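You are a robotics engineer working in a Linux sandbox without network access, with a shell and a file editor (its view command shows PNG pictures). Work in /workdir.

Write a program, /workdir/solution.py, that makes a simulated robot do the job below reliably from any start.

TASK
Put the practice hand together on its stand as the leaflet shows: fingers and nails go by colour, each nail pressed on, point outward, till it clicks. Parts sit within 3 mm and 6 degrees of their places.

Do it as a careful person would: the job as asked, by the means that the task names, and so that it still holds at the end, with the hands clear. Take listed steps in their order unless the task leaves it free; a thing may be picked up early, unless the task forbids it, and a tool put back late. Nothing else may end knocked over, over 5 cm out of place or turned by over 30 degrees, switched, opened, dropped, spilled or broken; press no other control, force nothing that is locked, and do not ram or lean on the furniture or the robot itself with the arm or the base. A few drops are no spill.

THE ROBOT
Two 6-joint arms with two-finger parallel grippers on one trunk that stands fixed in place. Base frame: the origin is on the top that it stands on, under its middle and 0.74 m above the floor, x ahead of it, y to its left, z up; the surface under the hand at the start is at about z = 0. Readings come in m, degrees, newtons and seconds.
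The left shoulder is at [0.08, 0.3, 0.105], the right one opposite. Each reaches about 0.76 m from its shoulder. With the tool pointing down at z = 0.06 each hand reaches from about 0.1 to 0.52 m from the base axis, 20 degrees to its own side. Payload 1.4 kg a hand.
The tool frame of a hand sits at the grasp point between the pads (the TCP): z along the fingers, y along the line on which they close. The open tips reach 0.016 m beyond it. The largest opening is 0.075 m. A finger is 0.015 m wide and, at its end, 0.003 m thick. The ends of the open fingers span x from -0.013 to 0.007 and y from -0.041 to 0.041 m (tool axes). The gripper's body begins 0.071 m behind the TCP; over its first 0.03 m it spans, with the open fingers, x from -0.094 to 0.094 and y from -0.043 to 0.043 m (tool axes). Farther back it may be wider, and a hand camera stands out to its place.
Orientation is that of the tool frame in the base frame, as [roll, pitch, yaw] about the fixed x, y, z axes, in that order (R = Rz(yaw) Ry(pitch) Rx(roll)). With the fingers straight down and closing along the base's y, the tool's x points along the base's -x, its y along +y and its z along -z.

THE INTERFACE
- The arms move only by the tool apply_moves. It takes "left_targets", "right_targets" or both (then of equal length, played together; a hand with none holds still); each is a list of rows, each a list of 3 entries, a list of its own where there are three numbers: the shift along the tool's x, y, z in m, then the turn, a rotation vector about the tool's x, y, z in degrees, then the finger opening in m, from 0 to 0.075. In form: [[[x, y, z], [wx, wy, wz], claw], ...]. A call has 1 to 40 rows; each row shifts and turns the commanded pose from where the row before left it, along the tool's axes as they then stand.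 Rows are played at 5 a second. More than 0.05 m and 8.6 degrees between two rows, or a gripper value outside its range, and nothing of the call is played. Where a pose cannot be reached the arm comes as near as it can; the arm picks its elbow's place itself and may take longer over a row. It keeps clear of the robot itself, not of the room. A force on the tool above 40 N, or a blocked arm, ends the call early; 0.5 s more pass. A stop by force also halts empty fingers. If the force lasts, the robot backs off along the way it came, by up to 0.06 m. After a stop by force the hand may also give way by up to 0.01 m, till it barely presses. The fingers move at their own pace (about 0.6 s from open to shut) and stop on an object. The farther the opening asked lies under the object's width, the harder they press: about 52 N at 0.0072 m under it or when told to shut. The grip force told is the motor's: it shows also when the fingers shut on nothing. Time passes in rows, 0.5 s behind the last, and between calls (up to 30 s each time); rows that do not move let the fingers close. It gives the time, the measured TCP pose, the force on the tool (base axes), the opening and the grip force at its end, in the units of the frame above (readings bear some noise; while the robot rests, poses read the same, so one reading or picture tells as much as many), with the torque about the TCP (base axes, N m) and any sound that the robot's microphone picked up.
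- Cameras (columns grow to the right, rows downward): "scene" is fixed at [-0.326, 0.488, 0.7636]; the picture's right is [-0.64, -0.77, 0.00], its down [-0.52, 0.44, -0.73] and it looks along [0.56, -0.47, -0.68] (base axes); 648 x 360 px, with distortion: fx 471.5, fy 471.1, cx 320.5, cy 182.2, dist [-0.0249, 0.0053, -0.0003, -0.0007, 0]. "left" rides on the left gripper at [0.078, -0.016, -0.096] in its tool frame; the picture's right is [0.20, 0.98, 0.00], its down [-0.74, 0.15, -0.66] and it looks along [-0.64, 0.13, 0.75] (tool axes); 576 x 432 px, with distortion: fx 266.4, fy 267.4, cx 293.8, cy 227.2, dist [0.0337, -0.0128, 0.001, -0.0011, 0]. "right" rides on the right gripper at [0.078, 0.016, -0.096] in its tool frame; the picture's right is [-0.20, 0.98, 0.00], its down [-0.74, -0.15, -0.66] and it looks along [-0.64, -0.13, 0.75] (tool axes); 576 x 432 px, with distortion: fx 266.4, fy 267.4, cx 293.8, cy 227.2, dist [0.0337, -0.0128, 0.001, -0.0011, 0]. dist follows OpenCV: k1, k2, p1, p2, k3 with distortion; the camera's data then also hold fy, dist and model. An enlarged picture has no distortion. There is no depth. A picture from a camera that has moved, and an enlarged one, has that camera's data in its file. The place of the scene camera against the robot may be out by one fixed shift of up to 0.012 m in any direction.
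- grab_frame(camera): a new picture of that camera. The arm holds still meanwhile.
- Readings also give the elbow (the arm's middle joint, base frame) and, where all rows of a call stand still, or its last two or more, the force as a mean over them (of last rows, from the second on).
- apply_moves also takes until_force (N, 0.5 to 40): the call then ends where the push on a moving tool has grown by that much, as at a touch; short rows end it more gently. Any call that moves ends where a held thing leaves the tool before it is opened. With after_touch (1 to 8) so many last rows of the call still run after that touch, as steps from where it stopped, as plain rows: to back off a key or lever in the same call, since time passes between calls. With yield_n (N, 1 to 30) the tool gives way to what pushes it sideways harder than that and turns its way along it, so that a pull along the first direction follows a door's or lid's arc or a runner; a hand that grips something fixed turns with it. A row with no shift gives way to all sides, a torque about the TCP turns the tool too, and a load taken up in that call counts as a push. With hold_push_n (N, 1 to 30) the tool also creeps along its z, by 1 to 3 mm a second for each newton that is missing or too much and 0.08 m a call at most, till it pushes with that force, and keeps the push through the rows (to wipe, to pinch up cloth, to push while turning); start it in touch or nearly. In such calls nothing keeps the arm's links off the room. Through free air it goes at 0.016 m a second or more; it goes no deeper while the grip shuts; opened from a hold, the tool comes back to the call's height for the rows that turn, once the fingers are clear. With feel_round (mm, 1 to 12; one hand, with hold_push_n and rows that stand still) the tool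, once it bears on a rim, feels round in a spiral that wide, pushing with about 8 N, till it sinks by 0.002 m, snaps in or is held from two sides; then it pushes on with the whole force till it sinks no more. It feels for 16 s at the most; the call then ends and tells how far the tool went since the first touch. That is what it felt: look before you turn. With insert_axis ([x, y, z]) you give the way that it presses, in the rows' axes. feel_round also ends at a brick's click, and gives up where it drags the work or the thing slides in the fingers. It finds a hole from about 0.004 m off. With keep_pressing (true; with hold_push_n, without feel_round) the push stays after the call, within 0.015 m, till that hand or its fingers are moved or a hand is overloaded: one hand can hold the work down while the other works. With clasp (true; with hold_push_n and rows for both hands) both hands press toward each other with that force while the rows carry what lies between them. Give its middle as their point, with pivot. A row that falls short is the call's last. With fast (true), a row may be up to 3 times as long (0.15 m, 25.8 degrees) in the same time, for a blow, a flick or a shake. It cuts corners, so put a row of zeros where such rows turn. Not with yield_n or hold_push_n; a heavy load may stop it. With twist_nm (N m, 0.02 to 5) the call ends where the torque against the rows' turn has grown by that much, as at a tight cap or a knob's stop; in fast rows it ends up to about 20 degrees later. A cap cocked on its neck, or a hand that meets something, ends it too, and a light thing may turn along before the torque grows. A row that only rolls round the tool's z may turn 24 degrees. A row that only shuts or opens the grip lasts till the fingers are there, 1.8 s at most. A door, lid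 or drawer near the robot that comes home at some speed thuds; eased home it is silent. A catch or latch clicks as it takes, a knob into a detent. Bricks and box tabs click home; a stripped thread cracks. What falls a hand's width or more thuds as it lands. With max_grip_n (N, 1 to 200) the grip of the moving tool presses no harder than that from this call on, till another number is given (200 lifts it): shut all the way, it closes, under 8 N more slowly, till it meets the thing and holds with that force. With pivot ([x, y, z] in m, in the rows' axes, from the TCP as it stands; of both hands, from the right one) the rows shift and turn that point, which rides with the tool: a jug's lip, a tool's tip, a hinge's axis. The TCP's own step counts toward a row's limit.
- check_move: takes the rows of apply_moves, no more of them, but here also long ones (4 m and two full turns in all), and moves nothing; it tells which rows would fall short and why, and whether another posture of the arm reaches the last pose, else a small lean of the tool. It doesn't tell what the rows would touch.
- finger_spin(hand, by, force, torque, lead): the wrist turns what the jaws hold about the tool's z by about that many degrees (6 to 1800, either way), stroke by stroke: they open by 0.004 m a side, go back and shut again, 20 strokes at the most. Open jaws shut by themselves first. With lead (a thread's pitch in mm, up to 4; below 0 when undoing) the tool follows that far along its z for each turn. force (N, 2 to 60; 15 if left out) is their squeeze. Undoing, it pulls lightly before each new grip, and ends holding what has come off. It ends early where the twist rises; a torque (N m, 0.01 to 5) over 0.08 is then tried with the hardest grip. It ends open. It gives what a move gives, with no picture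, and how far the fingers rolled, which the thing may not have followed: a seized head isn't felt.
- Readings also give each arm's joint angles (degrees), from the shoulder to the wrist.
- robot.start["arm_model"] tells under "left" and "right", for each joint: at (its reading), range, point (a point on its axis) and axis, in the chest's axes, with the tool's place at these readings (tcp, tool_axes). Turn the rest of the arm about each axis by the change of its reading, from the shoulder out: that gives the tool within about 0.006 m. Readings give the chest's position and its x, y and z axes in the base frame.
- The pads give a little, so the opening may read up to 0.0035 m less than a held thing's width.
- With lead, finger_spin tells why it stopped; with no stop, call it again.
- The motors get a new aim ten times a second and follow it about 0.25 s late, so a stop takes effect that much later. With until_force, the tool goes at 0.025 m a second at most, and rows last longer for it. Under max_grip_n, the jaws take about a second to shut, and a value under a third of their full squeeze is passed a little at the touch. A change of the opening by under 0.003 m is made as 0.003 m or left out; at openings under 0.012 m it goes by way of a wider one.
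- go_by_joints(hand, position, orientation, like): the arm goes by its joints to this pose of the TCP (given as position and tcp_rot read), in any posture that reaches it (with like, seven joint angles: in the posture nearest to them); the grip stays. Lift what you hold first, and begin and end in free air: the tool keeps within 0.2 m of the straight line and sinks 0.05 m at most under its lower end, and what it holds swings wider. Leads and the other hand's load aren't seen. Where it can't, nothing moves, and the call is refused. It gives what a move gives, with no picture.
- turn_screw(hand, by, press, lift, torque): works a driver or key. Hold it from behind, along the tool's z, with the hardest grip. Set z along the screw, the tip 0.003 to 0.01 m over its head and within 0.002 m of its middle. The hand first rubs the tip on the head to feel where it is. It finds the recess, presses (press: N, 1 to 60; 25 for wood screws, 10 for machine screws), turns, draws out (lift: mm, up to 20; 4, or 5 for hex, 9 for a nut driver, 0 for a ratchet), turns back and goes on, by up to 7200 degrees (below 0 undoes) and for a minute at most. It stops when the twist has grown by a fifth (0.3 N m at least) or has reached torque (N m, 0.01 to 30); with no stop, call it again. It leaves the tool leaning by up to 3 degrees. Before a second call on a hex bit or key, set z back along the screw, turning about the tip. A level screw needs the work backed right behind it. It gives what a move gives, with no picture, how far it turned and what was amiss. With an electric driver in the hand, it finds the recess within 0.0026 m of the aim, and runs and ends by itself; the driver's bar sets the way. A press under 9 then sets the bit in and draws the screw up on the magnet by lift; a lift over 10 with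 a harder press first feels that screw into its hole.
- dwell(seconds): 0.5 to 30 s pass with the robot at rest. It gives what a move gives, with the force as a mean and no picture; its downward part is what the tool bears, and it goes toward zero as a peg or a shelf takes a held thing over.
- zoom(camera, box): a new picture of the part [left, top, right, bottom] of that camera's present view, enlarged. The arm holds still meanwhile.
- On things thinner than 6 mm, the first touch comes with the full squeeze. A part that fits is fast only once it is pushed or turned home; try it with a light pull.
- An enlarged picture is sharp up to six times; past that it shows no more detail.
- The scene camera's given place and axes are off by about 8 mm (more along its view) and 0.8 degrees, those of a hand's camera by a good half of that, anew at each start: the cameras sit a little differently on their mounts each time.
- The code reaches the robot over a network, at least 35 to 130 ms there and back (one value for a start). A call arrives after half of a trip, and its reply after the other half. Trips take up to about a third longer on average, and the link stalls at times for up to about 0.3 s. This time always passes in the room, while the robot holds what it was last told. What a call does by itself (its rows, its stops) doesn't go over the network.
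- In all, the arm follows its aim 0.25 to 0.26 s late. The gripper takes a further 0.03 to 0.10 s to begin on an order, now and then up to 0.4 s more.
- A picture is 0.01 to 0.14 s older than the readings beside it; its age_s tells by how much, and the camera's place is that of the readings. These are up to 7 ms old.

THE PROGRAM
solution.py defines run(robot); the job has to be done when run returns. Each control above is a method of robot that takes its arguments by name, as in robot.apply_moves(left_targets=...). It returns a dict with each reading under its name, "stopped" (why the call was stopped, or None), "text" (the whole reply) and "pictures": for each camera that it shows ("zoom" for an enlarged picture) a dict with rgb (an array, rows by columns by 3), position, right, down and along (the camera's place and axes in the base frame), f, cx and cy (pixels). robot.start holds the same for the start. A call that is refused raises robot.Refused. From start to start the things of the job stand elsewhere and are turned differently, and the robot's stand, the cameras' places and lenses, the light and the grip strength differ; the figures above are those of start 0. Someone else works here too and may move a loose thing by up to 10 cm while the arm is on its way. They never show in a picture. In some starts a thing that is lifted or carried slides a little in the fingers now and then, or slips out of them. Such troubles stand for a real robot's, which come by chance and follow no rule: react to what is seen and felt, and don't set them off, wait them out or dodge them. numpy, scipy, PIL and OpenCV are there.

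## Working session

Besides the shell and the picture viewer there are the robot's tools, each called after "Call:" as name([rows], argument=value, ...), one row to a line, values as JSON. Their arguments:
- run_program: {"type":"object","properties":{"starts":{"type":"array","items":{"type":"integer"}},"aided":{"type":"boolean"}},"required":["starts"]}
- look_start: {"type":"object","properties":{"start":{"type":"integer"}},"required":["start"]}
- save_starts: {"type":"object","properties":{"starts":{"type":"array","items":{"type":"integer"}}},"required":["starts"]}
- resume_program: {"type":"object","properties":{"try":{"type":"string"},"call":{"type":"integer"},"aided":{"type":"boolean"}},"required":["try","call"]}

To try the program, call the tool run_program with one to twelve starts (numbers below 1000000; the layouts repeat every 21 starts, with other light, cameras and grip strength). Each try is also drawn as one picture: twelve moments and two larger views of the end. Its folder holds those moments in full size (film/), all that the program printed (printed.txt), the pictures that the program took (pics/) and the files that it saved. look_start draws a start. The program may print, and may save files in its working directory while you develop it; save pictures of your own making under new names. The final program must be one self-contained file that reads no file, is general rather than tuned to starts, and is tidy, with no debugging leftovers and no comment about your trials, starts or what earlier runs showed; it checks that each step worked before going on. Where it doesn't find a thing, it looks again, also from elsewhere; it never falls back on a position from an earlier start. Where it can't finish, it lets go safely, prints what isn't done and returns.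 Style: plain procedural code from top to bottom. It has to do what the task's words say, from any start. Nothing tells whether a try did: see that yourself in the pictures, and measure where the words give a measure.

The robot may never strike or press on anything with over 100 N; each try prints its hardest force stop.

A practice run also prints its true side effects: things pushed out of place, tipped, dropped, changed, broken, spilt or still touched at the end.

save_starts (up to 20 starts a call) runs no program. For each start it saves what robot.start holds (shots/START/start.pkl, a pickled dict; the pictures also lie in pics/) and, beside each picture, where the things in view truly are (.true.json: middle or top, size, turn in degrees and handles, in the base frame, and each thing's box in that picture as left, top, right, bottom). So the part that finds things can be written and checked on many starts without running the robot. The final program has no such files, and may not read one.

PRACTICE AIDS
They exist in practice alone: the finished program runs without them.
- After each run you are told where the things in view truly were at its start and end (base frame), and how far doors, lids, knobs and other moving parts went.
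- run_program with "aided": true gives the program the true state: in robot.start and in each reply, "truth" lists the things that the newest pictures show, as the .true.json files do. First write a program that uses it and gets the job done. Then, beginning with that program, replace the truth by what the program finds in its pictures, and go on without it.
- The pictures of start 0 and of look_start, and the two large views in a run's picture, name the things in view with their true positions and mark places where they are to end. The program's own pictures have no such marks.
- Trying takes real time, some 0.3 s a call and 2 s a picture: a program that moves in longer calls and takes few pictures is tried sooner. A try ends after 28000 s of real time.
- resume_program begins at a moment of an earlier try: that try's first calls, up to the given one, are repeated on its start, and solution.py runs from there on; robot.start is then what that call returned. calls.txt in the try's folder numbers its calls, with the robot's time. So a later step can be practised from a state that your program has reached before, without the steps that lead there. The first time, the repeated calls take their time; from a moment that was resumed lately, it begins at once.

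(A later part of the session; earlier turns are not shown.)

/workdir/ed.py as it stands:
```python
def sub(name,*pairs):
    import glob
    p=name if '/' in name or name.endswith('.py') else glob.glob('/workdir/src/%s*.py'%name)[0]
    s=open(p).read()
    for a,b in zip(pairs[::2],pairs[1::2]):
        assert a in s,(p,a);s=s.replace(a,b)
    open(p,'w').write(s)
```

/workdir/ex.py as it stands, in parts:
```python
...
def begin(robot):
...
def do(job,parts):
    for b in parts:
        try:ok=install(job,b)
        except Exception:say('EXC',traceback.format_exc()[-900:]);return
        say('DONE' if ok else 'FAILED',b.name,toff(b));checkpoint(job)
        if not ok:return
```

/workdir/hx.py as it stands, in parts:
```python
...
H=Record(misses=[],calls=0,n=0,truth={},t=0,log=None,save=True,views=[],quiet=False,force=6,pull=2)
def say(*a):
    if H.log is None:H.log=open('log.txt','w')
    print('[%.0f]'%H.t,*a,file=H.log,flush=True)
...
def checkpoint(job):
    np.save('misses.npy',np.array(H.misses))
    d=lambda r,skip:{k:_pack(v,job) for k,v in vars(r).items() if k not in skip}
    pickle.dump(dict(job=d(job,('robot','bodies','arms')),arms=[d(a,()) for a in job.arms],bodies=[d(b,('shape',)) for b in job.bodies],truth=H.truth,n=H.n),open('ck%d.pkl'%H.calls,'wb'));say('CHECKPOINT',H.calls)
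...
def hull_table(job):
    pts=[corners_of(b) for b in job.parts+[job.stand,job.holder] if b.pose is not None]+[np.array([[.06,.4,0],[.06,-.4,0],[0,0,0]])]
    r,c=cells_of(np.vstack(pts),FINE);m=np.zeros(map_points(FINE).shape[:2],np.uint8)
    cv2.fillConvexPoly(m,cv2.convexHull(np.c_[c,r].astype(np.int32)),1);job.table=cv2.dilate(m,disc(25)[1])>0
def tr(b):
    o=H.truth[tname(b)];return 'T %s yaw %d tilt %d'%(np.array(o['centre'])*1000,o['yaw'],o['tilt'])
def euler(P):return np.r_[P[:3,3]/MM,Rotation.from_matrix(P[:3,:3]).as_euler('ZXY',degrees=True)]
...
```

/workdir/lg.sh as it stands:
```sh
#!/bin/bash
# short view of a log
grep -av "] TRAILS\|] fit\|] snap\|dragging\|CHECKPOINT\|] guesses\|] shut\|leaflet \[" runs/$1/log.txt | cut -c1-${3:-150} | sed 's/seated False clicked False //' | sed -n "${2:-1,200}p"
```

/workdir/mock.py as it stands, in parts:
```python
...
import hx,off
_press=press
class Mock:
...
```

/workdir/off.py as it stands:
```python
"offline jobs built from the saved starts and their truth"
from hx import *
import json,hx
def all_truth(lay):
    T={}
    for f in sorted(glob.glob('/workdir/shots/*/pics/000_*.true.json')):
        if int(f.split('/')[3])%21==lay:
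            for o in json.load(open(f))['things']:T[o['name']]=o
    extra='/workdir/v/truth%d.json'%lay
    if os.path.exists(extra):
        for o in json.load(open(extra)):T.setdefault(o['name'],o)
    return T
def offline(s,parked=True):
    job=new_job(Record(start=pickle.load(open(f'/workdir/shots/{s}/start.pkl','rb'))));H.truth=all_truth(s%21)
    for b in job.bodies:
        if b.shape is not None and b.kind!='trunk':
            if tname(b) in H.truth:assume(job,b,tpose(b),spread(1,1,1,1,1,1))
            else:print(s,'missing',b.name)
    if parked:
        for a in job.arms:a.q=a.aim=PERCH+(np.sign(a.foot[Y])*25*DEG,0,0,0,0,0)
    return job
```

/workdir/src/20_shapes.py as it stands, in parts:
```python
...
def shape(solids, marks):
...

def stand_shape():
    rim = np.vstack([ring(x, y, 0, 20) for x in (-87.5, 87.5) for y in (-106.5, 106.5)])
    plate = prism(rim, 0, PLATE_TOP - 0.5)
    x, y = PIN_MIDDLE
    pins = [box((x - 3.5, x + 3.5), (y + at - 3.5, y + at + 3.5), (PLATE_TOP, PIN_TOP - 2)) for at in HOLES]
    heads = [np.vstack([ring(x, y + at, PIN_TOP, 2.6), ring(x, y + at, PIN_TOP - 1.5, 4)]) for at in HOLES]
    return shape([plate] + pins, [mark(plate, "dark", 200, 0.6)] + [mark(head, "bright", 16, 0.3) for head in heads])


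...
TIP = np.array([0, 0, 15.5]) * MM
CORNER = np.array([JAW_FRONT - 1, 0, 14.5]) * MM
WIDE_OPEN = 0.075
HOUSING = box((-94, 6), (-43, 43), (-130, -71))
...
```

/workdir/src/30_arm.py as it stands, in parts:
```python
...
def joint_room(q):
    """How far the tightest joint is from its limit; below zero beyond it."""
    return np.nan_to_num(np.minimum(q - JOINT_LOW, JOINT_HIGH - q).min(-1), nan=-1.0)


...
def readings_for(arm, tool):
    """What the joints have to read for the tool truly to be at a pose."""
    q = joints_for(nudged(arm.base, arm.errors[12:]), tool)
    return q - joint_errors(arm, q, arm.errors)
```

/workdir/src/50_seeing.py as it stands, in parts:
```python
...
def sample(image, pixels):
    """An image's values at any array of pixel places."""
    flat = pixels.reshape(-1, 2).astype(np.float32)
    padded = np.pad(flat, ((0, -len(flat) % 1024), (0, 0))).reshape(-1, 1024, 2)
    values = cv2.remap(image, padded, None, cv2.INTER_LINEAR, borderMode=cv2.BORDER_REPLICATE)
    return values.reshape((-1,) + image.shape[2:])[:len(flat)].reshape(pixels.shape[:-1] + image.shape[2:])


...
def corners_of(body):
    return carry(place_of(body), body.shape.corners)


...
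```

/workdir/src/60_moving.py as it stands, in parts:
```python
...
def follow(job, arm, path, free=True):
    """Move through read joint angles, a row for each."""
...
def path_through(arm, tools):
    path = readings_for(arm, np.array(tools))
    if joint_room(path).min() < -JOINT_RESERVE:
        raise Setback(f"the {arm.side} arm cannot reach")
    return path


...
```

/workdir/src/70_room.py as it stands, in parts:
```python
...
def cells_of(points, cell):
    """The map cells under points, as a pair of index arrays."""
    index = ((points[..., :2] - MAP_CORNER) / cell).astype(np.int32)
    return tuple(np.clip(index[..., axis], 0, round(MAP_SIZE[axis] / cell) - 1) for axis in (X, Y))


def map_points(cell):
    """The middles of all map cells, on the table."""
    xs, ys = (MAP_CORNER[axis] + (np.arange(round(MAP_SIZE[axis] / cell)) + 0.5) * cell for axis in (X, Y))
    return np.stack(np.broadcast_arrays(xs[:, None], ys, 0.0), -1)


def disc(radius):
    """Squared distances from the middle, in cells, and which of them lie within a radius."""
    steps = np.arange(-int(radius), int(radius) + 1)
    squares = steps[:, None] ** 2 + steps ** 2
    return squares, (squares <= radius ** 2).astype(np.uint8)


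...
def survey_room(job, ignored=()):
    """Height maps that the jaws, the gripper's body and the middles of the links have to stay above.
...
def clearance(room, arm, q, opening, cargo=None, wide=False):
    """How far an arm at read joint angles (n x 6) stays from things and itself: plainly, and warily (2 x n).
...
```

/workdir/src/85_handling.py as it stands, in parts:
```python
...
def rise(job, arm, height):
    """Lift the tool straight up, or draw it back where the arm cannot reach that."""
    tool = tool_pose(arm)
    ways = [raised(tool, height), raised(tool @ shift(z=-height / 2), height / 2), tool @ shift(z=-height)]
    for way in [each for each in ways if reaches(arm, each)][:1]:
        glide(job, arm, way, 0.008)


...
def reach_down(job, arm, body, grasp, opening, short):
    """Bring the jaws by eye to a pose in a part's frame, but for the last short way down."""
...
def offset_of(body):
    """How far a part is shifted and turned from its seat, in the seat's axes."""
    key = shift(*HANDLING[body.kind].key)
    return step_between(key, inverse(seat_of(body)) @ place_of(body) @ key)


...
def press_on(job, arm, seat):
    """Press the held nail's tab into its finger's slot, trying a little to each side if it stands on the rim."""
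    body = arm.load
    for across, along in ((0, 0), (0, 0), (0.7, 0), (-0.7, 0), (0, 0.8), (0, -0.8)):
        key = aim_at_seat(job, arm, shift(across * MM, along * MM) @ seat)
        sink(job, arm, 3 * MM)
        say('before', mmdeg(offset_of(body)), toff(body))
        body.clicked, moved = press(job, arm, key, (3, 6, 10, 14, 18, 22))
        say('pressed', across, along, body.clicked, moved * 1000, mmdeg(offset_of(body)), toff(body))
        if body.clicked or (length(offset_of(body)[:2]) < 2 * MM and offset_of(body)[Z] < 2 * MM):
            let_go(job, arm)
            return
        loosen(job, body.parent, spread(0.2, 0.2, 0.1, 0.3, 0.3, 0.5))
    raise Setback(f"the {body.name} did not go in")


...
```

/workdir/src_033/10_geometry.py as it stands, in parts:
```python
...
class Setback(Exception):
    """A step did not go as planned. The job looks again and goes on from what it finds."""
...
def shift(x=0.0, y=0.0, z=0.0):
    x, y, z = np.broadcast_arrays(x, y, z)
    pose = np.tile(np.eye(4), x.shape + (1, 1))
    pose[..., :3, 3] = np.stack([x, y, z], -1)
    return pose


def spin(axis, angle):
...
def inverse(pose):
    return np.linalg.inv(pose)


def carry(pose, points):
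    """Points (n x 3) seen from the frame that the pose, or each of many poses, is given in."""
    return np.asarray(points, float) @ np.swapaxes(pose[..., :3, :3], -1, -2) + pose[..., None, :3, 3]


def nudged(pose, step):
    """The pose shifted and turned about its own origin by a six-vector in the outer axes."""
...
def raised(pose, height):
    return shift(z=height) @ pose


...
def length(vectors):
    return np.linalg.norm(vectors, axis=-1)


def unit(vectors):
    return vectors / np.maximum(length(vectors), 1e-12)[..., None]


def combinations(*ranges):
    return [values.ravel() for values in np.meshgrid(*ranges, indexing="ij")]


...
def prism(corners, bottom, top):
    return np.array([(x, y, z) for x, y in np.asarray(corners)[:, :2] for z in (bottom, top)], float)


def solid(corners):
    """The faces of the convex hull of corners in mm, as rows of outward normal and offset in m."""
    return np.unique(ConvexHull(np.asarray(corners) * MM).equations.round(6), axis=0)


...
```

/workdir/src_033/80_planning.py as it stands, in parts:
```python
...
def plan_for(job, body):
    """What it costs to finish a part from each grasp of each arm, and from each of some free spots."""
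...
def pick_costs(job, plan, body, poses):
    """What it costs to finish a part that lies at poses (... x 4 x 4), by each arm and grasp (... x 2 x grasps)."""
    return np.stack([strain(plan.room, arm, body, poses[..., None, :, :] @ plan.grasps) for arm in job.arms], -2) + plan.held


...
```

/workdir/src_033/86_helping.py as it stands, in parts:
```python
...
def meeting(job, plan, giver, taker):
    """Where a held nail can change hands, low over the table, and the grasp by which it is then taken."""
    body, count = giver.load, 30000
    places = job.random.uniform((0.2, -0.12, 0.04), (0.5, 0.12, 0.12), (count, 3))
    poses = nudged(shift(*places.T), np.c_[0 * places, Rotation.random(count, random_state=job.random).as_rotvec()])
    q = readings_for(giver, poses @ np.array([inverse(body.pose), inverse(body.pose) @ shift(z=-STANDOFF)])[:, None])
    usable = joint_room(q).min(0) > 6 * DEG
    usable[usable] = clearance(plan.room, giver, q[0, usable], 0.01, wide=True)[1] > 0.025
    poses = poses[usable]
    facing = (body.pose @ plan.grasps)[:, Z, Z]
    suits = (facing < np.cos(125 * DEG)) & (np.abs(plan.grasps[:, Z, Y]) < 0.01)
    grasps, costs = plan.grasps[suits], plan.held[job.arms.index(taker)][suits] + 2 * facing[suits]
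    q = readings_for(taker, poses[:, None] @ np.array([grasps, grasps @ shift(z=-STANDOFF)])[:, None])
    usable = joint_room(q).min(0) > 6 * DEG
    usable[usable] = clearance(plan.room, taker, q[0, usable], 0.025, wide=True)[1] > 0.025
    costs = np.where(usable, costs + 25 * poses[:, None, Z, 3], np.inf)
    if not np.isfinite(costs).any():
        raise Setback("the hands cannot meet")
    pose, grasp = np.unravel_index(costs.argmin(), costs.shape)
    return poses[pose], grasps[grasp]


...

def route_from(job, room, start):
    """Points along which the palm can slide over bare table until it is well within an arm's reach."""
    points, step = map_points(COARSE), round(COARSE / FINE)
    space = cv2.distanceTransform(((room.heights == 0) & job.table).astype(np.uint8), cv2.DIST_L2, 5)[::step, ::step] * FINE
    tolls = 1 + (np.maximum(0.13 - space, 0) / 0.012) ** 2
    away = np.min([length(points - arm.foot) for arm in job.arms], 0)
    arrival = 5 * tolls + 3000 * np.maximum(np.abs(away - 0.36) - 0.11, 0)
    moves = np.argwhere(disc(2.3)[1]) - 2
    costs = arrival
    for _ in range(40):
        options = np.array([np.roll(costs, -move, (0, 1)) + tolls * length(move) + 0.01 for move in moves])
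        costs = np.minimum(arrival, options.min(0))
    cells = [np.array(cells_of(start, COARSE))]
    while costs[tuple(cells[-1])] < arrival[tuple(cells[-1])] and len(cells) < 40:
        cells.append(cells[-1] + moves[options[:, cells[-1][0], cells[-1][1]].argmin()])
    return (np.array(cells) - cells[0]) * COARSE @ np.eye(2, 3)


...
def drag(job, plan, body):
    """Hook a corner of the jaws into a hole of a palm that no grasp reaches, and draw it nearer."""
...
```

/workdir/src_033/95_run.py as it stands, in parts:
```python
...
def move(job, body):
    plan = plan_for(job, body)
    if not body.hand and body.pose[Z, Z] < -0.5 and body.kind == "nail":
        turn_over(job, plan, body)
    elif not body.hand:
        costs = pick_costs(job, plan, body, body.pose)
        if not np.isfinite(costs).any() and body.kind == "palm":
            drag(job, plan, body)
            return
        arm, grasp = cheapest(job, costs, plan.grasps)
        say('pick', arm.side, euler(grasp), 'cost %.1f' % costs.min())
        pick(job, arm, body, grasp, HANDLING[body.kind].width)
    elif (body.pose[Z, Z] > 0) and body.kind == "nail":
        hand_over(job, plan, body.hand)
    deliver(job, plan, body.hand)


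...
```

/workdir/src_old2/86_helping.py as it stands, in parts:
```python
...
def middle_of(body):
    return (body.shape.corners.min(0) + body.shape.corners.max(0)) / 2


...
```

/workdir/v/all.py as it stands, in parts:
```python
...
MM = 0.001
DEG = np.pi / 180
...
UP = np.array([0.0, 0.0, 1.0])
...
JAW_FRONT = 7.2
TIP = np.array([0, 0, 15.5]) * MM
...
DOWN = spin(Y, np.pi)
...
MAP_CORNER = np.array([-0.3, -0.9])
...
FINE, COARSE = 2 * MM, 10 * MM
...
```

```bash
cd /workdir && cat > t6.py <<'E'
from ed import sub
sub('85','offset_of(body)[Z] < 2 * MM)','offset_of(body)[Z] < 3.5 * MM)')
p='src/86_helping.py';s=open(p).read();s=s[:s.index('def route_from')]
s+='''def sliding_costs(job, room, body):
    """For each coarse cell, what it costs to slide a part from there to a roomy place within easy reach."""
    step, level = round(COARSE / FINE), room.heights < corners_of(body)[:, Z].min() + 3 * MM
    space = cv2.distanceTransform(level.astype(np.uint8), cv2.DIST_L2, 5)[step // 2::step, step // 2::step] * FINE
    away = np.min([length(map_points(COARSE) - arm.foot) for arm in job.arms], 0)
    tolls = 1 + (np.maximum(0.8 * radius_of(body) + 0.04 - space, 0) / 0.015) ** 2 + (np.maximum(away - 0.66, 0) / 0.03) ** 2
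    costs = 5 * tolls + 3000 * np.maximum(np.abs(away - 0.36) - 0.11, 0)
    for _ in range(40):
        costs = np.min([np.roll(costs, move, (0, 1)) + tolls * length(move) for move in np.argwhere(disc(2.3)[1]) - 2], 0)
    return costs.astype(np.float32)


def side_gaps(sides, points):
    """How far points lie outside the nearest of some solids, and the normal of that face."""
    gaps = [points @ faces[:, :3].T + faces[:, 3] for faces in sides]
    normals = np.array([faces[each.argmax(-1), :3] for faces, each in zip(sides, gaps)])
    gaps = np.array([each.max(-1) for each in gaps])
    return gaps.min(0), np.take_along_axis(normals, gaps.argmin(0)[None, ..., None], 0)[0]


def strokes_against(body):
    """Straight strokes of a point against a part, and the poses that it slides through (steps x ways x offsets)."""
    middle, radius = carry(body.pose, [middle_of(body)])[0], radius_of(body)
    sides = [solid(prism(carry(body.pose, part) / MM, -1000, 1000)) for part in body.shape.parts]
    turns = spin(Z, np.arange(0, 360, 12) * DEG)[:, None]
    ways, lines = turns[..., :3, X], middle + turns[..., :3, Y] * np.linspace(-0.8, 0.8, 15)[:, None] * radius
    ahead = np.arange(-radius - 0.02, 0, MM)
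    first = (side_gaps(sides, lines + ahead[:, None, None, None] * ways)[0] < 0.006 + 0.1 * radius).argmax(0)
    points = lines + (ahead[first] + np.arange(0, radius + 0.025, 2 * MM)[:, None, None])[..., None] * ways
    moves, gyration = [shift(*(0 * lines).transpose(2, 0, 1))], radius / 2
    for point in points[1:]:
        back = inverse(moves[-1])
        point, way = carry(back, point[..., None, :])[..., 0, :], (back[..., :3, :3] @ ways[..., None])[..., 0]
        gap, normal = side_gaps(sides, point)
        lever, tangent = np.cross(UP, point - middle) / gyration, np.cross(UP, normal)
        force = way - lever * dot(lever, way) / (1 + dot(lever, lever))
        force = tangent * np.clip(dot(force, tangent) / np.maximum(-dot(force, normal), 1e-6), -0.6, 0.6) - normal
        force *= np.maximum(4 * MM - gap, 0)[..., None] / np.maximum(1 - dot(lever, force) * dot(lever, normal), 0.3)
        step = np.concatenate([force, UP * dot(lever, force) / gyration], -1)
        moves.append(moves[-1] @ nudged(shift(*middle), step) @ shift(*-middle))
    return points, np.array(moves) @ body.pose


def stance_for(rooms, arm, points):
    """The most upright tool poses that lead the shut jaws' ends through points, and what they cost.

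    The first room holds the part that they are to push, the second does not.
    """
    turns, tilts, leans = combinations(np.arange(-180, 180, 15), (-30, -15, 0, 15, 30), np.r_[0:45:15, 45:64:3] * [[-1], [1]])
    stances = spin(Z, turns * DEG) @ spin(X, leans * DEG) @ DOWN @ spin(Y, tilts * DEG) @ shift(*-TIP)
    tools = (shift(*points.T) @ spin(Z, np.arctan2(*(points - arm.foot).T[[Y, X]])))[:, None] @ stances
    q = readings_for(arm, np.array([tools[0], tools[len(tools) // 2], tools[-1], raised(tools[0], 0.03)]))
    usable = np.flatnonzero(joint_room(q).min(0) > DEG)
    gaps = np.min([clearance(rooms[k > 0], arm, q[k, usable], 0.0)[0] for k in range(3)], 0)
    costs = np.where(gaps > MM, np.arccos(-stances[usable, Z, Z]) + 0.5 * np.exp(-np.abs(gaps) / (3 * MM)), np.inf)
    return (costs.min(), tools[:, usable[costs.argmin()]]) if len(usable) else (np.inf, None)


def nudge(job, plan, body):
    """Push a part that no grasp reaches toward a better place, with the ends of the shut jaws."""
    points, poses = strokes_against(body)
    floor = corners_of(body)[:, Z].min()
    points[..., Z] = floor + 4 * MM
    cells = (carry(poses, [middle_of(body)])[..., 0, 1::-1] - MAP_CORNER[::-1]) / COARSE - 0.5
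    costs = sample(sliding_costs(job, plan.room, body), cells)
    bumps = (plan.room.jaws[cells_of(carry(poses, body.shape.points), FINE)] > floor + 3 * MM).sum(-1)
    costs += 3 * np.maximum.accumulate(bumps - bumps[0], 0)
    gains = costs[0] - (2 * costs + np.roll(costs, 1, -1) + np.roll(costs, -1, -1)) / 4
    gains *= 1 + 0.2 * job.setbacks * job.random.uniform(-1, 1, gains.shape[1:])
    away = np.array([np.maximum.accumulate(length(points - arm.foot), 0) for arm in job.arms])
    gains = np.where(away < 0.765, gains - np.maximum(away - 0.72, 0) / 0.015, -1)[:, ::-4]
    rooms, best = (survey_room(job), plan.room), Record(worth=0)
    for k in np.argsort(-gains, axis=None)[:400]:
        which, last, way, offset = np.unravel_index(k, gains.shape)
        if gains.flat[k] <= best.worth:
            break
        last = len(points) - 1 - 4 * last
        cost, tools = stance_for(rooms, job.arms[which], points[:last + 1:2, way, offset])
        if gains.flat[k] / (1 + 0.1 * cost) > best.worth:
            best = Record(worth=gains.flat[k] / (1 + 0.1 * cost), arm=job.arms[which], tools=tools, pose=poses[last, way, offset])
    if not best.worth:
        raise Setback(f"the {body.name} is out of reach")
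    say('nudge', best.arm.side, 'worth %.1f' % best.worth, euler(best.tools[0]), 'to', euler(best.tools[-1])[:3], 'predict', euler(best.pose)[[0, 1, 3]], 'from', euler(body.pose)[[0, 1, 3]])
    back = inverse(body.pose)
    reach_down(job, best.arm, body, back @ best.tools[0], 0.0, 0)
    tools, body.pose, body.seen = body.pose @ back @ best.tools, body.pose @ back @ best.pose, False
    follow(job, best.arm, path_through(best.arm, np.vstack([tools[1:], tools[-2:-5:-1]])), free=False)
    say('nudged', tr(body))
    rise(job, best.arm, 0.03)
'''
open(p,'w').write(s)
sub('10','def unit(vectors):','def dot(first, second):\n    return (first * second).sum(-1, keepdims=True)\n\n\ndef unit(vectors):')
sub('20','def stand_shape():','def radius_of(body):\n    return length(body.shape.corners - middle_of(body)).max()\n\n\ndef stand_shape():','CORNER = np.array([JAW_FRONT - 1, 0, 14.5]) * MM\n','')
sub('95','''not np.isfinite(costs).any() and body.kind == "palm":
            drag(job, plan, body)''','''not np.isfinite(costs).any():
            nudge(job, plan, body)''')
E
python3 t6.py && cat > t7.py <<'E'
from off import *
import hx
H.log=sys.stdout
hx.reach_down=hx.follow=hx.rise=lambda *a,**k:None
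for L in map(int,sys.argv[1:]):
    job=offline(L);hull_table(job);b=job.palm;print('--',L)
    for k in range(9):
        t=time.time();plan=plan_for(job,b);c=pick_costs(job,plan,b,b.pose)
        if np.isfinite(c).any():print('pickable',c.min().round(1),euler(b.pose)[[0,1,3]]);break
        try:nudge(job,plan,b)
        except Setback as s:print(s);break
    print('cpu',round(time.time()-t,1))
E
python3 t7.py 1 2 6 15 16 | grep -v nudged | cut -c1-190
```

```text
-- 1
[0] nudge right worth 5.4 [734.6  -4.4  12.2 -66.3  60.  180. ] to [685.5  80.6  12.2] predict [686.9 132.4 -24.6] from [719.5  83.1  -6. ]
[0] nudge left worth 2.4 [674.3  45.4  13.3 -67.   54.  165. ] to [685.1 143.   13.3] predict [673.4 184.9  -2. ] from [686.9 132.4 -24.6]
[0] nudge left worth 3.7 [693.6  96.6  15.5 -92.6  45.  180. ] to [643.6 181.9  15.5] predict [642.4 227.  -21.7] from [673.4 184.9  -2. ]
[0] nudge left worth 8.1 [ 682.9  213.9   17.5 -112.7   30.  -165. ] to [585.1 234.6  17.5] predict [552.5 246.1 -21.7] from [642.4 227.  -21.7]
pickable 2.5 [552.5 246.1 -21.7]
cpu 0.4
-- 2
[0] nudge right worth 9.5 [ 749.9 -189.9   14.9  114.3  -48.  -180. ] to [719.8 -96.2  14.9] predict [720.4 -45.1  49. ] from [ 746.5 -125.7   49. ]
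[0] nudge right worth 22.3 [710.7 -98.4  14.9 -88.   48.  180. ] to [700.5  -0.5  14.9] predict [710.7  46.7  49. ] from [720.4 -45.1  49. ]
[0] nudge right worth 11.6 [703.7 -13.6  14.3 129.2 -51.  180. ] to [673.9  80.3  14.3] predict [703.6 128.2  17.6] from [710.7  46.7  49. ]
[0] nudge left worth 6.1 [702.3  40.6  13.6 -96.7  54.  180. ] to [691.7 138.4  13.6] predict [679.2 216.4  28.8] from [703.6 128.2  17.6]
[0] nudge left worth 5.7 [ 739.4  159.7   14.9 -116.9   48.   180. ] to [658.2 217.8  14.9] predict [629.9 237.9  21.4] from [679.2 216.4  28.8]
[0] nudge left worth 6.8 [675.4 223.6  17.5  98.5 -30.  165. ] to [577.6 244.2  17.5] predict [539.9 240.8  44.2] from [629.9 237.9  21.4]
pickable 1.4 [539.9 240.8  44.2]
cpu 0.2
-- 6
[0] nudge right worth 28.4 [741.4 -59.8  13.6 -85.8  54.  180. ] to [710.7  33.6  13.6] predict [715.2  81.7  45.4] from [738.9   5.2  46. ]
[0] nudge left worth 6.7 [713.3  21.8  12.3 -97.8  60.  180. ] to [702.7 119.5  12.3] predict [692.5 158.6  69.7] from [715.2  81.7  45.4]
[0] nudge left worth 5.4 [ 722.6  110.2   15.1 -136.1   45.  -165. ] to [655.3 183.7  15.1] predict [640.7 218.3  68.9] from [692.5 158.6  69.7]
[0] nudge left worth 6.9 [ 706.6  168.9   17.5 -131.5   30.  -165. ] to [625.6 227.1  17.5] predict [558.3 259.3  80.1] from [640.7 218.3  68.9]
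pickable 2.2 [558.3 259.3  80.1]
cpu 0.2
-- 15
[0] nudge right worth 17.0 [744.2 -20.3  12.2 -83.   60.  180. ] to [694.5  64.6  12.2] predict [746.9  99.8  66.2] from [747.3  47.3 115. ]
[0] nudge right worth 5.5 [721.6  37.8  12.3 -78.2  60.  180. ] to [676.  115.9  12.3] predict [747.2 134.3  13.8] from [746.9  99.8  66.2]
[0] nudge left worth 5.1 [737.2  41.9  12.9  99.7 -57.  180. ] to [768.5 135.3  12.9] predict [727.8 200.1  52.8] from [747.2 134.3  13.8]
[0] nudge left worth 3.7 [ 742.8  140.    15.1 -133.3   45.  -165. ] to [711.4 233.7  15.1] predict [695.8 268.2  73.2] from [727.8 200.1  52.8]
[0] nudge left worth 6.1 [ 740.7  290.1   15.1  104.1  -45.  -165. ] to [660.  232.4  15.1] predict [625.5 229.3  52.3] from [695.8 268.2  73.2]
[0] nudge left worth 7.6 [ 688.6  177.9   17.5 -115.8   30.  -165. ] to [607.8 236.   17.5] predict [543.1 270.8  63.4] from [625.5 229.3  52.3]
pickable 1.9 [543.1 270.8  63.4]
cpu 0.2
-- 16
[0] nudge right worth 20.7 [ 759.5 -135.    13.6  133.8  -54.  -180. ] to [710.8 -49.5  13.6] predict [724.1   0.8 -88.9] from [754.7 -79.3 -65. ]
[0] nudge right worth 19.6 [ 718.7  -50.4   15.1  -99.4   45.  -165. ] to [688.3  43.2  15.1] predict [ 710.7   86.8 -112.2] from [724.1   0.8 -88.9]
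[0] nudge left worth 6.7 [ 710.1   29.7   14.3 -112.6   51.   180. ] to [720.  127.5  14.3] predict [698.6 164.2 -80.5] from [ 710.7   86.8 -112.2]
pickable 3.3 [698.6 164.2 -80.5]
cpu 0.2
```

```bash
cd /workdir && time python3 t7.py 6 >/dev/null; time python3 mock.py 19 20 1; cat > solution.py <<'E'
import sys; sys.path.insert(0,'/workdir')
from ex import *
def run(robot):
    job=begin(robot);checkpoint(job)
    do(job,job.parts[:1])
E
```

```text
19 calls 148 robot s 111 cpu 166 +----------
20 calls 372 robot s 244 cpu 174 ++++++-----
1 calls 230 robot s 265 cpu 95 -----------
real	0m4.839s
user	0m4.847s
sys	0m0.160s

real	7m16.982s
user	7m24.915s
sys	0m3.097s
```

```bash
cd /workdir && for n in 19 20 1; do echo == $n; grep -a "SETBACK\|EXC\|FAILED\|DESYNC" v/mock/log$n.txt | cut -c1-170 | head -8; done; grep -av "] fit\|snap" v/mock/log19.txt | sed -n 8,40p | cut -c1-170
```

```text
== 19
[112] SETBACK the red finger is out of reach
[112] SETBACK the red finger is out of reach
[112] SETBACK the red finger is out of reach
[112] SETBACK the red finger is out of reach
[112] SETBACK the red finger is out of reach
[112] SETBACK the red finger is out of reach
[112] SETBACK the red finger is out of reach
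[112] SETBACK the red finger is out of reach
== 20
[245] SETBACK the red nail is out of reach
[245] SETBACK the red nail is out of reach
[245] SETBACK the red nail is out of reach
[245] SETBACK the red nail is out of reach
[245] SETBACK the red nail is out of reach
[245] SETBACK the red nail is out of reach
[245] SETBACK the red nail is out of reach
[245] SETBACK the red nail is out of reach
== 1
[105] SETBACK the palm is not where it was
[266] SETBACK the palm is out of reach
[266] SETBACK the palm is out of reach
[266] SETBACK the palm is out of reach
[266] SETBACK the palm is out of reach
[266] SETBACK the palm is out of reach
[266] SETBACK the palm is out of reach
[266] FAILED palm TRUE off [  3.3  -8.  -12.5  -0.7] tilt 0
[60] pick left [ -0.  -44.6  18.9 -90.    0.  171. ] cost 0.2
[67] shut 46.0 T [299. 395.  11.] yaw 114 tilt 0
[68] deliver [ -1.7 -43.4  17.  -90.1   0.  171.4] seat 0.2 rest 1.3 [295. 397.]
[68] peek palm 0.00 best 81 0.42
[79]  force 3 [-0.3 -0.2 -0.9]
[80]  force 6 [-0.3 -0.3 -1.8]
[80] set in 0 0 [ 1.3  1.5 -7.9  0.9 -0.2  0.3] TRUE off [ 1.9  1.2 -8.1  0.4] tilt 0
[82] review palm [-0.6  0.4 -1.1  0.5 -0.1  0.2] TRUE off [-0.  0.  0.  0.] tilt 0
[82] advance palm [-0.2  0.1 -0.   0.  -0.   0.1] seated True clicked False T [330.9 170.8  23. ] yaw 88 tilt 0
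[82] DONE palm TRUE off [-0.  0.  0.  0.] tilt 0
[82] CHECKPOINT 93
[82] advance red finger [ 32.2 351.3 -12.7   0.    0.1 135.6] seated False clicked False T [ 144. -150.    8.] yaw -74 tilt 0
[82] pick left [   0.    30.9   18.6   90.     0.  -171. ] cost 0.1
[91] shut 17.0 T [ 144. -150.    8.] yaw -74 tilt 0
[91] deliver [  -1.2   29.7   16.    89.5    0.2 -170.9] seat 0.2 rest 1.2 [ 151. -137.]
[91] peek red finger 0.84 best 0 0.84
[103]  force 3 [ 0.1  0.3 -0.8]
[104]  force 6 [ 0.1  0.3 -1.6]
[105] set in 0 0 [ 1.2 -3.6 -7.  -0.8 -0.7  0.1] TRUE off [ 1.  -3.1 -7.6 -0. ] tilt 0
[112] advance red finger [  0.7  -5.  -12.5  -0.    0.    0. ] seated False clicked False T [310.1 115.2   8. ] yaw 150 tilt 0
[112] SETBACK the red finger is out of reach
[112] advance red finger [  0.7  -5.  -12.5  -0.    0.    0. ] seated False clicked False T [310.1 115.2   8. ] yaw 150 tilt 0
[112] SETBACK the red finger is out of reach
[112] advance red finger [  0.7  -5.  -12.5  -0.    0.    0. ] seated False clicked False T [310.1 115.2   8. ] yaw 150 tilt 0
[112] SETBACK the red finger is out of reach
[112] advance red finger [  0.7  -5.  -12.5  -0.    0.    0. ] seated False clicked False T [310.1 115.2   8. ] yaw 150 tilt 0
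[112] SETBACK the red finger is out of reach
[112] advance red finger [  0.7  -5.  -12.5  -0.    0.    0. ] seated False clicked False T [310.1 115.2   8. ] yaw 150 tilt 0
[112] SETBACK the red finger is out of reach
[112] advance red finger [  0.7  -5.  -12.5  -0.    0.    0. ] seated False clicked False T [310.1 115.2   8. ] yaw 150 tilt 0
[112] SETBACK the red finger is out of reach
[112] advance red finger [  0.7  -5.  -12.5  -0.    0.    0. ] seated False clicked False T [310.1 115.2   8. ] yaw 150 tilt 0
[112] SETBACK the red finger is out of reach
```

```bash
cd /workdir && sed -i 's/^_press=press/_press=press;hx.FRICTION_BAND=np.full(6,1e-6);hx.USUAL_LEAD=np.zeros(6)/' mock.py && cp solution.py sol_palm.py && cp sol_chain.py solution.py && (time timeout 200 python3 mock.py 19) ; cp sol_palm.py solution.py
```

```text
19 calls 385 robot s 301 cpu 19 +++++++++++
real	0m19.822s
user	0m25.744s
sys	0m0.737s
```

Call:
run_program(starts=[1,6,15], aided=true)

```text
start 1: the program ran to its end; ended at 430 s after 284 calls; force stops 0; side effects: none; picture: runs/036_start1/film.png
truly, at the start (base frame, m): hand stand middle [0.508, -0.066, 0.015], turned 9.0 degrees; practice palm middle [0.712, 0.081, 0.011], turned -6.0 degrees; red ball thumb middle [0.04, 0.122, 0.008], turned -101.0 degrees; yellow ball finger middle [0.3, 0.124, 0.008], turned 8.0 degrees; green ball finger middle [0.092, -0.014, 0.008], turned -22.0 degrees; blue ball finger middle [0.352, 0.148, 0.008], turned 15.0 degrees; purple ball finger middle [0.226, 0.085, 0.008], turned 3.0 degrees; red almond nail middle [0.336, 0.011, 0.006], turned -155.0 degrees; yellow almond nail middle [0.176, 0.032, 0.006], turned 51.0 degrees; green almond nail middle [0.377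, 0.07, 0.006], turned 52.0 degrees; blue almond nail middle [0.277, -0.236, 0.006], turned 4.0 degrees; purple almond nail middle [0.203, -0.147, 0.006], turned 79.0 degrees; leaflet middle [0.58, -0.344, 0.133], turned 175.0 degrees; tip holder middle [0.245, -0.047, 0.01], turned 0.0 degrees
truly, at the end (base frame, m): hand stand middle [0.508, -0.066, 0.015], turned 9.0 degrees; practice palm middle [0.516, -0.108, 0.023], turned 9.0 degrees; red ball thumb middle [0.04, 0.122, 0.008], turned -101.0 degrees; yellow ball finger middle [0.286, 0.18, 0.008], turned 7.0 degrees; green ball finger middle [0.092, -0.014, 0.008], turned -22.0 degrees; blue ball finger middle [0.352, 0.148, 0.008], turned 15.0 degrees; purple ball finger middle [0.226, 0.085, 0.008], turned 3.0 degrees; red almond nail middle [0.336, 0.011, 0.006], turned -155.0 degrees; yellow almond nail middle [0.176, 0.032, 0.006], turned 51.0 degrees; green almond nail middle [0.377, 0.07, 0.006], turned 52.0 degrees; blue almond nail middle [0.277, -0.236, 0.006], turned 4.0 degrees; purple almond nail middle [0.203, -0.147, 0.006], turned 79.0 degrees; leaflet middle [0.58, -0.344, 0.133], turned 175.0 degrees; tip holder middle [0.245, -0.047, 0.01], turned 0.0 degrees

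start 6: the program ran to its end; ended at 470 s after 207 calls; force stops 0; side effects: none; picture: runs/036_start6/film.png
truly, at the start (base frame, m): hand stand middle [0.498, -0.061, 0.015], turned 1.0 degrees; practice palm middle [0.736, -0.002, 0.011], turned 46.0 degrees; red ball thumb middle [0.15, -0.21, 0.008], turned 40.0 degrees; yellow ball finger middle [0.384, 0.168, 0.008], turned 20.0 degrees; green ball finger middle [0.164, 0.081, 0.008], turned -179.0 degrees; blue ball finger middle [0.36, 0.056, 0.008], turned 3.0 degrees; purple ball finger middle [0.276, 0.128, 0.008], turned 83.0 degrees; red almond nail middle [0.291, -0.043, 0.02], turned 0.0 degrees; yellow almond nail middle [0.086, 0.0, 0.006], turned 163.0 degrees; green almond nail middle [0.316, -0.125, 0.006], turned -169.0 degrees; blue almond nail middle [0.245, -0.043, 0.02], turned 0.0 degrees; purple almond nail middle [0.277, 0.057, 0.006], turned 119.0 degrees; leaflet middle [0.455, -0.334, 0.133], turned -173.0 degrees; tip holder middle [0.245, -0.047, 0.01], turned 0.0 degrees
truly, at the end (base frame, m): hand stand middle [0.498, -0.061, 0.015], turned 1.0 degrees; practice palm middle [0.854, 0.097, 0.011], turned 39.0 degrees; red ball thumb middle [0.15, -0.21, 0.008], turned 40.0 degrees; yellow ball finger middle [0.384, 0.168, 0.008], turned 20.0 degrees; blue ball finger middle [0.36, 0.056, 0.008], turned 3.0 degrees; purple ball finger middle [0.276, 0.128, 0.008], turned 83.0 degrees; red almond nail middle [0.291, -0.043, 0.02], turned 0.0 degrees; yellow almond nail middle [0.086, 0.0, 0.006], turned 163.0 degrees; green almond nail middle [0.316, -0.125, 0.006], turned -169.0 degrees; blue almond nail middle [0.245, -0.043, 0.02], turned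 0.0 degrees; leaflet middle [0.455, -0.334, 0.133], turned -173.0 degrees

start 15: the program ran to its end; ended at 477 s after 200 calls; force stops 0; side effects: ph palm on the floor; picture: runs/036_start15/film.png
truly, at the start (base frame, m): hand stand middle [0.488, -0.037, 0.015], turned 5.0 degrees; practice palm middle [0.753, 0.042, 0.011], turned 115.0 degrees; red ball thumb middle [0.231, -0.161, 0.008], turned -89.0 degrees; yellow ball finger middle [0.317, 0.17, 0.008], turned 21.0 degrees; green ball finger middle [0.202, 0.166, 0.008], turned 75.0 degrees; blue ball finger middle [0.375, 0.158, 0.008], turned -13.0 degrees; purple ball finger middle [0.197, 0.032, 0.008], turned 32.0 degrees; red almond nail middle [0.321, -0.154, 0.006], turned 138.0 degrees; yellow almond nail middle [0.257, 0.083, 0.006], turned -43.0 degrees; green almond nail middle [0.33, -0.009, 0.006], turned -147.0 degrees; blue almond nail middle [0.247, -0.113, 0.006], turned -116.0 degrees; purple almond nail middle [0.148, -0.178, 0.006], turned -81.0 degrees; leaflet middle [0.51, -0.326, 0.133], turned -174.0 degrees; tip holder middle [0.245, -0.047, 0.01], turned 0.0 degrees
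truly, at the end (base frame, m): hand stand middle [0.488, -0.037, 0.015], turned 5.0 degrees; practice palm middle [-0.049, 0.381, -0.729], turned 4.0 degrees; red ball thumb middle [0.231, -0.161, 0.008], turned -89.0 degrees; yellow ball finger middle [0.274, 0.119, 0.008], turned 27.0 degrees; green ball finger middle [0.202, 0.166, 0.008], turned 75.0 degrees; blue ball finger middle [0.375, 0.158, 0.008], turned -13.0 degrees; purple ball finger middle [0.197, 0.032, 0.008], turned 32.0 degrees; red almond nail middle [0.321, -0.154, 0.006], turned 138.0 degrees; yellow almond nail middle [0.257, 0.083, 0.006], turned -43.0 degrees; green almond nail middle [0.33, -0.009, 0.006], turned -147.0 degrees; blue almond nail middle [0.247, -0.113, 0.006], turned -116.0 degrees; purple almond nail middle [0.148, -0.178, 0.006], turned -81.0 degrees; leaflet middle [0.51, -0.326, 0.133], turned -174.0 degrees
```

```bash
cd /workdir; for s in 1 6 15; do echo == $s; ./lg.sh 036_start$s 1,200 185 | grep -av " force \|renewed" | head -34; done
```

```text
== 1
[83] advance palm [223.5 154.3 -12.3   0.1   0.2 -14.8] T [712.  81.  11.] yaw -6 tilt 0
[83] nudge right worth 5.3 [734.6  -4.4  12.2 -66.3  60.  180. ] to [685.5  80.6  12.2] predict [686.9 132.4 -24.6] from [719.5  83.1  -6. ]
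[113] nudged T [704. 131.  11.] yaw -23 tilt 0
[114] DESYNC right [ -4.2  -3.3 -27.3  -1.9   2.9   0. ] at [25.8 72.2 38.3  8.8 -0.5 90. ]
[115] SETBACK the right arm was held up
[138] advance palm [221.1 203.2 -12.2   0.1   0.1 -32.6] T [703. 131.  11.] yaw -24 tilt 0
[138] SETBACK the palm is out of reach
[138] advance palm [221.1 203.2 -12.2   0.1   0.1 -32.6] T [703. 131.  11.] yaw -24 tilt 0
[138] nudge left worth 3.1 [696.5  43.2  13.  -81.8  54.  165. ] to [706.8 140.8  13. ] predict [696.6 180.1  -3.7] from [709.3 131.  -23.7]
[156] SETBACK the palm is not where it was
[168] advance palm [223.2 203.9 -12.3   0.1   0.1 -32.5] T [703. 131.  11.] yaw -24 tilt 0
[168] nudge left worth 2.8 [699.5  46.3  13.3 -96.4  54.  180. ] to [668.5 139.9  13.3] predict [695.  183.4 -56.5] from [711.  132.  -23.6]
[200] nudged T [707. 172.  11.] yaw -49 tilt 0
[201] DESYNC left [ -8.1   2.4 -25.    1.1   3.7  -0.4] at [-23.9  54.5  67.5  10.  -13.8  75.9]
[202] SETBACK the left arm was held up
[209] advance palm [229.5 242.  -12.3   0.1   0.2 -60.5] T [705. 173.  11.] yaw -52 tilt 0
[209] nudge left worth 5.7 [ 707.3  117.    14.2 -105.4   48.  -165. ] to [697.1 214.8  14.2] predict [686.8 256.5 -28.9] from [711.7 170.3 -51.7]
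[227] nudged T [697. 243.  11.] yaw -50 tilt 0
[237] advance palm [232.2 312.4 -12.2   0.    0.1 -59.7] T [697. 243.  11.] yaw -50 tilt 0
[237] nudge left worth 7.0 [721.7 197.1  11.8 -68.3  60.  180. ] to [655.4 270.1  11.8] predict [641.7 309.  -50.9] from [703.6 240.2 -50.9]
[261] nudged T [664. 304.  11.] yaw -67 tilt 0
[274] advance palm [208.4 377.  -12.1  -0.    0.2 -76.1] T [664. 304.  11.] yaw -67 tilt 0
[274] pick left [ -0.  -65.3  19.5  90.   -0.  153. ] cost 3.7
[287] deliver [  1.3 -65.8  21.8  89.6  -1.  154. ] seat inf rest 3.5 [525. 175.]
[295] review palm [ 45.4 275.1 -12.2  -0.3   0.1 -48.4] TRUE off [ 44.2 274.2 -12.  -49. ] tilt 0
[295] advance palm [ 45.3 275.3 -12.1  -0.1   0.2 -48.4] T [516. 176.  11.] yaw -40 tilt 0
[295] pick left [   0.   -50.3   18.5  -90.     0.  -153. ] cost 2.0
[311] deliver [   1.6  -50.9   18.7  -89.7   -0.1 -151.7] seat inf rest 2.7 [159. 133.]
[325] review palm [-319.1  291.4  -10.2   -1.    -1.1  115.5] TRUE off [-319.2  293.1  -12.   115. ] tilt 0
[325] advance palm [-319.7  291.4  -11.2    0.1   -0.1  115.5] T [168. 131.  11.] yaw 124 tilt 0
[325] pick right [ -0.  -53.6  18.9 -90.    0.  171. ] cost 0.9
[345] deliver [  2.1 -52.9  19.4 -88.7   0.8 169.9] seat 0.6 rest 2.1 [145. 133.]
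[345] peek palm 0.01 best 56 0.36
[372] set in 0 0 [-0.4  0.3 16.9 -0.1 -3.8  0.1] TRUE off [-1.1 -0.7 15.   0. ] tilt 5
== 6
[85] advance palm [235.3 102.6 -12.3  -0.1   0.1  45.2] T [736.  -2.  11.] yaw 46 tilt 0
[85] nudge right worth 28.0 [741.4 -59.8  13.6 -85.8  54.  180. ] to [710.7  33.6  13.6] predict [715.2  81.7  45.4] from [738.9   5.2  46. ]
[111] nudged T [729.  57.  11.] yaw 43 tilt 0
[134] advance palm [229.1 163.3 -13.   -0.1   0.1  42.4] T [729.  57.  11.] yaw 43 tilt 0
[134] nudge right worth 8.5 [721.5   7.9  11.9 -80.3  60.  180. ] to [691.  101.3  11.9] predict [725.4 144.3  13.9] from [732.3  65.4  43.1]
[161] nudged T [738. 118.  11.] yaw 31 tilt 0
[185] advance palm [240.2 222.6 -13.1  -0.1   0.1  30.6] T [738. 118.  11.] yaw 31 tilt 0
[185] nudge left worth 4.1 [741.4  39.7  11.9  84.4 -60.  180. ] to [730.9 137.5  11.9] predict [735.4 183.1  47.5] from [742.5 124.9  31.3]
[191] SETBACK the palm is not where it was
[205] advance palm [239.6 221.4 -13.1  -0.1   0.2  30.5] T [738. 118.  11.] yaw 31 tilt 0
[205] nudge left worth 3.8 [ 733.5   58.4   13.3 -125.    54.   180. ] to [722.2 156.5  13.3] predict [738.4 196.4  29.8] from [742.1 123.7  31.2]
[222] nudged T [747. 160.  11.] yaw 22 tilt 0
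[234] advance palm [247.4 261.4 -13.1  -0.    0.1  21.1] T [747. 160.  11.] yaw 22 tilt 0
[234] nudge left worth 4.9 [748.3  71.4  11.9 102.2 -60.  180. ] to [738.3 169.2  11.9] predict [725.2 252.6  32.9] from [749.9 163.8  21.8]
[241] SETBACK the palm is not where it was
[254] advance palm [248.9 263.3 -13.1  -0.    0.1  21.1] T [747. 160.  11.] yaw 22 tilt 0
[254] nudge left worth 5.4 [750.   73.1  11.9 102.3 -60.  180. ] to [719.6 166.7  11.9] predict [738.3 254.1  10.7] from [751.6 165.5  21.8]
[267] SETBACK the palm is not where it was
[280] advance palm [246.1 261.1 -13.1  -0.    0.2  20.8] T [747. 160.  11.] yaw 22 tilt 0
[280] nudge left worth 6.2 [747.5  70.8  11.9 102.1 -60.  180. ] to [737.5 168.6  11.9] predict [724.4 251.9  32.6] from [749.1 163.1  21.5]
[290] SETBACK the palm is not where it was
[303] advance palm [248.1 264.5 -13.1   0.1   0.1  21.1] T [747. 160.  11.] yaw 22 tilt 0
[303] nudge left worth 6.7 [749.9  73.2  11.8 102.3 -60.  180. ] to [760.8 170.9  11.8] predict [722.7 240.1  52.5] from [751.2 166.4  21.7]
[316] SETBACK the palm is not where it was
[326] advance palm [249.  263.8 -13.1   0.    0.1  21.1] T [747. 160.  11.] yaw 22 tilt 0
[326] SETBACK the palm is out of reach
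[326] advance palm [249.  263.8 -13.1   0.    0.1  21.1] T [747. 160.  11.] yaw 22 tilt 0
[326] nudge left worth 8.0 [750.8  72.5  11.9 102.3 -60.  180. ] to [761.7 170.2  11.9] predict [723.6 239.3  52.5] from [752.1 165.6  21.7]
[339] SETBACK the palm is not where it was
[350] advance palm [246.1 262.6 -13.1   0.1   0.2  20.8] T [747. 160.  11.] yaw 22 tilt 0
[350] nudge left worth 17.8 [ 669.2  200.1   14.2 -129.5   48.  -165. ] to [760.7 159.8  14.2] predict [818.1 131.6   1.2] from [749.6 164.3  21.4]
[364] nudged T [819. 146.  11.] yaw 16 tilt 0
[376] advance palm [321.6 248.9 -13.2   0.1   0.1  15. ] T [819. 146.  11.] yaw 16 tilt 0
[376] nudge left worth 18.1 [ 769.6  225.8   13.2 -111.2   54.   180. ] to [759.9 127.9  13.2] predict [843.7 114.2  54.8] from [825.  151.4  15.7]
== 15
[85] advance palm [258.3 102.4 -12.8   0.1   0.2 110.3] T [753.  42.  11.] yaw 115 tilt 0
[85] nudge right worth 16.9 [744.2 -20.3  12.2 -83.   60.  180. ] to [694.5  64.6  12.2] predict [746.9  99.8  66.2] from [747.3  47.3 115. ]
[112] nudged T [747.  57.  11.] yaw 108 tilt 0
[136] advance palm [253.2 118.6 -12.8  -0.    0.2 103.1] T [747.  57.  11.] yaw 108 tilt 0
[136] nudge right worth 12.3 [738.3  -7.5  11.9 -81.9  60.  180. ] to [688.7  77.3  11.9] predict [740.8 113.7  67.8] from [741.2  62.8 107.8]
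[164] nudged T [745. 106.  11.] yaw 90 tilt 0
[182] advance palm [257.9 169.  -12.9   0.    0.1  85.5] T [745. 106.  11.] yaw 90 tilt 0
[182] nudge left worth 6.1 [ 728.4   47.7   14.2 -140.9   48.  -165. ] to [738.1 145.7  14.2] predict [734.2 187.2  87.8] from [741.9 113.2  90.2]
[210] nudged T [767. 172.  11.] yaw 88 tilt 0
[222] advance palm [284.4 233.3 -13.2  -0.    0.2  83.6] T [767. 172.  11.] yaw 88 tilt 0
[222] nudge left worth 4.9 [779.3 224.1  12.6  84.  -57.  180. ] to [748.7 130.7  12.6] predict [723.7 103.9  65. ] from [763.2 179.4  88.3]
[242] nudged T [751. 107.  11.] yaw 84 tilt 0
[254] advance palm [264.3 168.4 -13.   -0.    0.2  79.5] T [751. 107.  11.] yaw 84 tilt 0
[254] nudge left worth 6.3 [ 732.1   49.2   12.6 -110.5   57.   180. ] to [742.  146.9  12.6] predict [744.8 192.3  83.7] from [748.2 113.5  84.2]
[274] nudged T [766. 171.  11.] yaw 83 tilt 0
[281] advance palm [284.6 232.4 -13.2  -0.    0.2  78.1] T [766. 172.  11.] yaw 83 tilt 0
[281] SETBACK the palm is out of reach
[281] advance palm [284.6 232.4 -13.2  -0.    0.2  78.1] T [766. 172.  11.] yaw 83 tilt 0
[281] nudge left worth 4.8 [746.3 108.3  13.3 104.9 -54.  180. ] to [696.7 193.6  13.3] predict [767.5 217.8  41.3] from [763.1 179.2  82.9]
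[322] nudged T [761. 200.  11.] yaw 60 tilt 0
[334] advance palm [284.8 260.8 -13.3  -0.1   0.2  55.4] T [761. 200.  11.] yaw 60 tilt 0
[334] nudge left worth 3.7 [734.4 149.4  13.2 -87.3  54.  180. ] to [692.5 221.   13.2] predict [760.8 238.1  13.2] from [760.9 207.5  60.2]
[355] nudged T [760. 223.  11.] yaw 45 tilt 0
[363] advance palm [288.4 283.4 -13.2  -0.1   0.1  40.1] T [760. 223.  11.] yaw 45 tilt 0
[363] nudge left worth 5.3 [ 762.8  172.8   14.2 -130.4   48.  -165. ] to [751.9 270.7  14.2] predict [740.3 307.6  68.8] from [762.6 230.3  44.9]
[380] nudged T [762. 274.  11.] yaw 47 tilt 0
[393] advance palm [294.8 334.5 -13.4  -0.1   0.1  42.4] T [762. 274.  11.] yaw 47 tilt 0
[393] nudge left worth 4.2 [ 764.6  226.3   14.1 -126.1   48.  -165. ] to [753.8 324.1  14.1] predict [739.6 360.   73.4] from [764.7 281.7  47.2]
[420] nudged T [764. 328.  11.] yaw 50 tilt 0
[433] advance palm [300.2 387.9 -13.5  -0.1   0.1  45.3] T [764. 328.  11.] yaw 50 tilt 0
[433] nudge left worth 4.4 [ 772.3  275.8   14.1 -122.1   48.  -165. ] to [722.1 361.   14.1] predict [744.3 403.6  26.3] from [765.8 335.3  50.1]
[459] TEXT heard: thud, thud
[459] nudged T [ 124.  358. -682.] yaw 108 tilt 110
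[460] advance palm [-502.5  502.8 -751.4   -0.1    0.1   -0.8] T [ -49.  381. -729.] yaw 4 tilt 0
```

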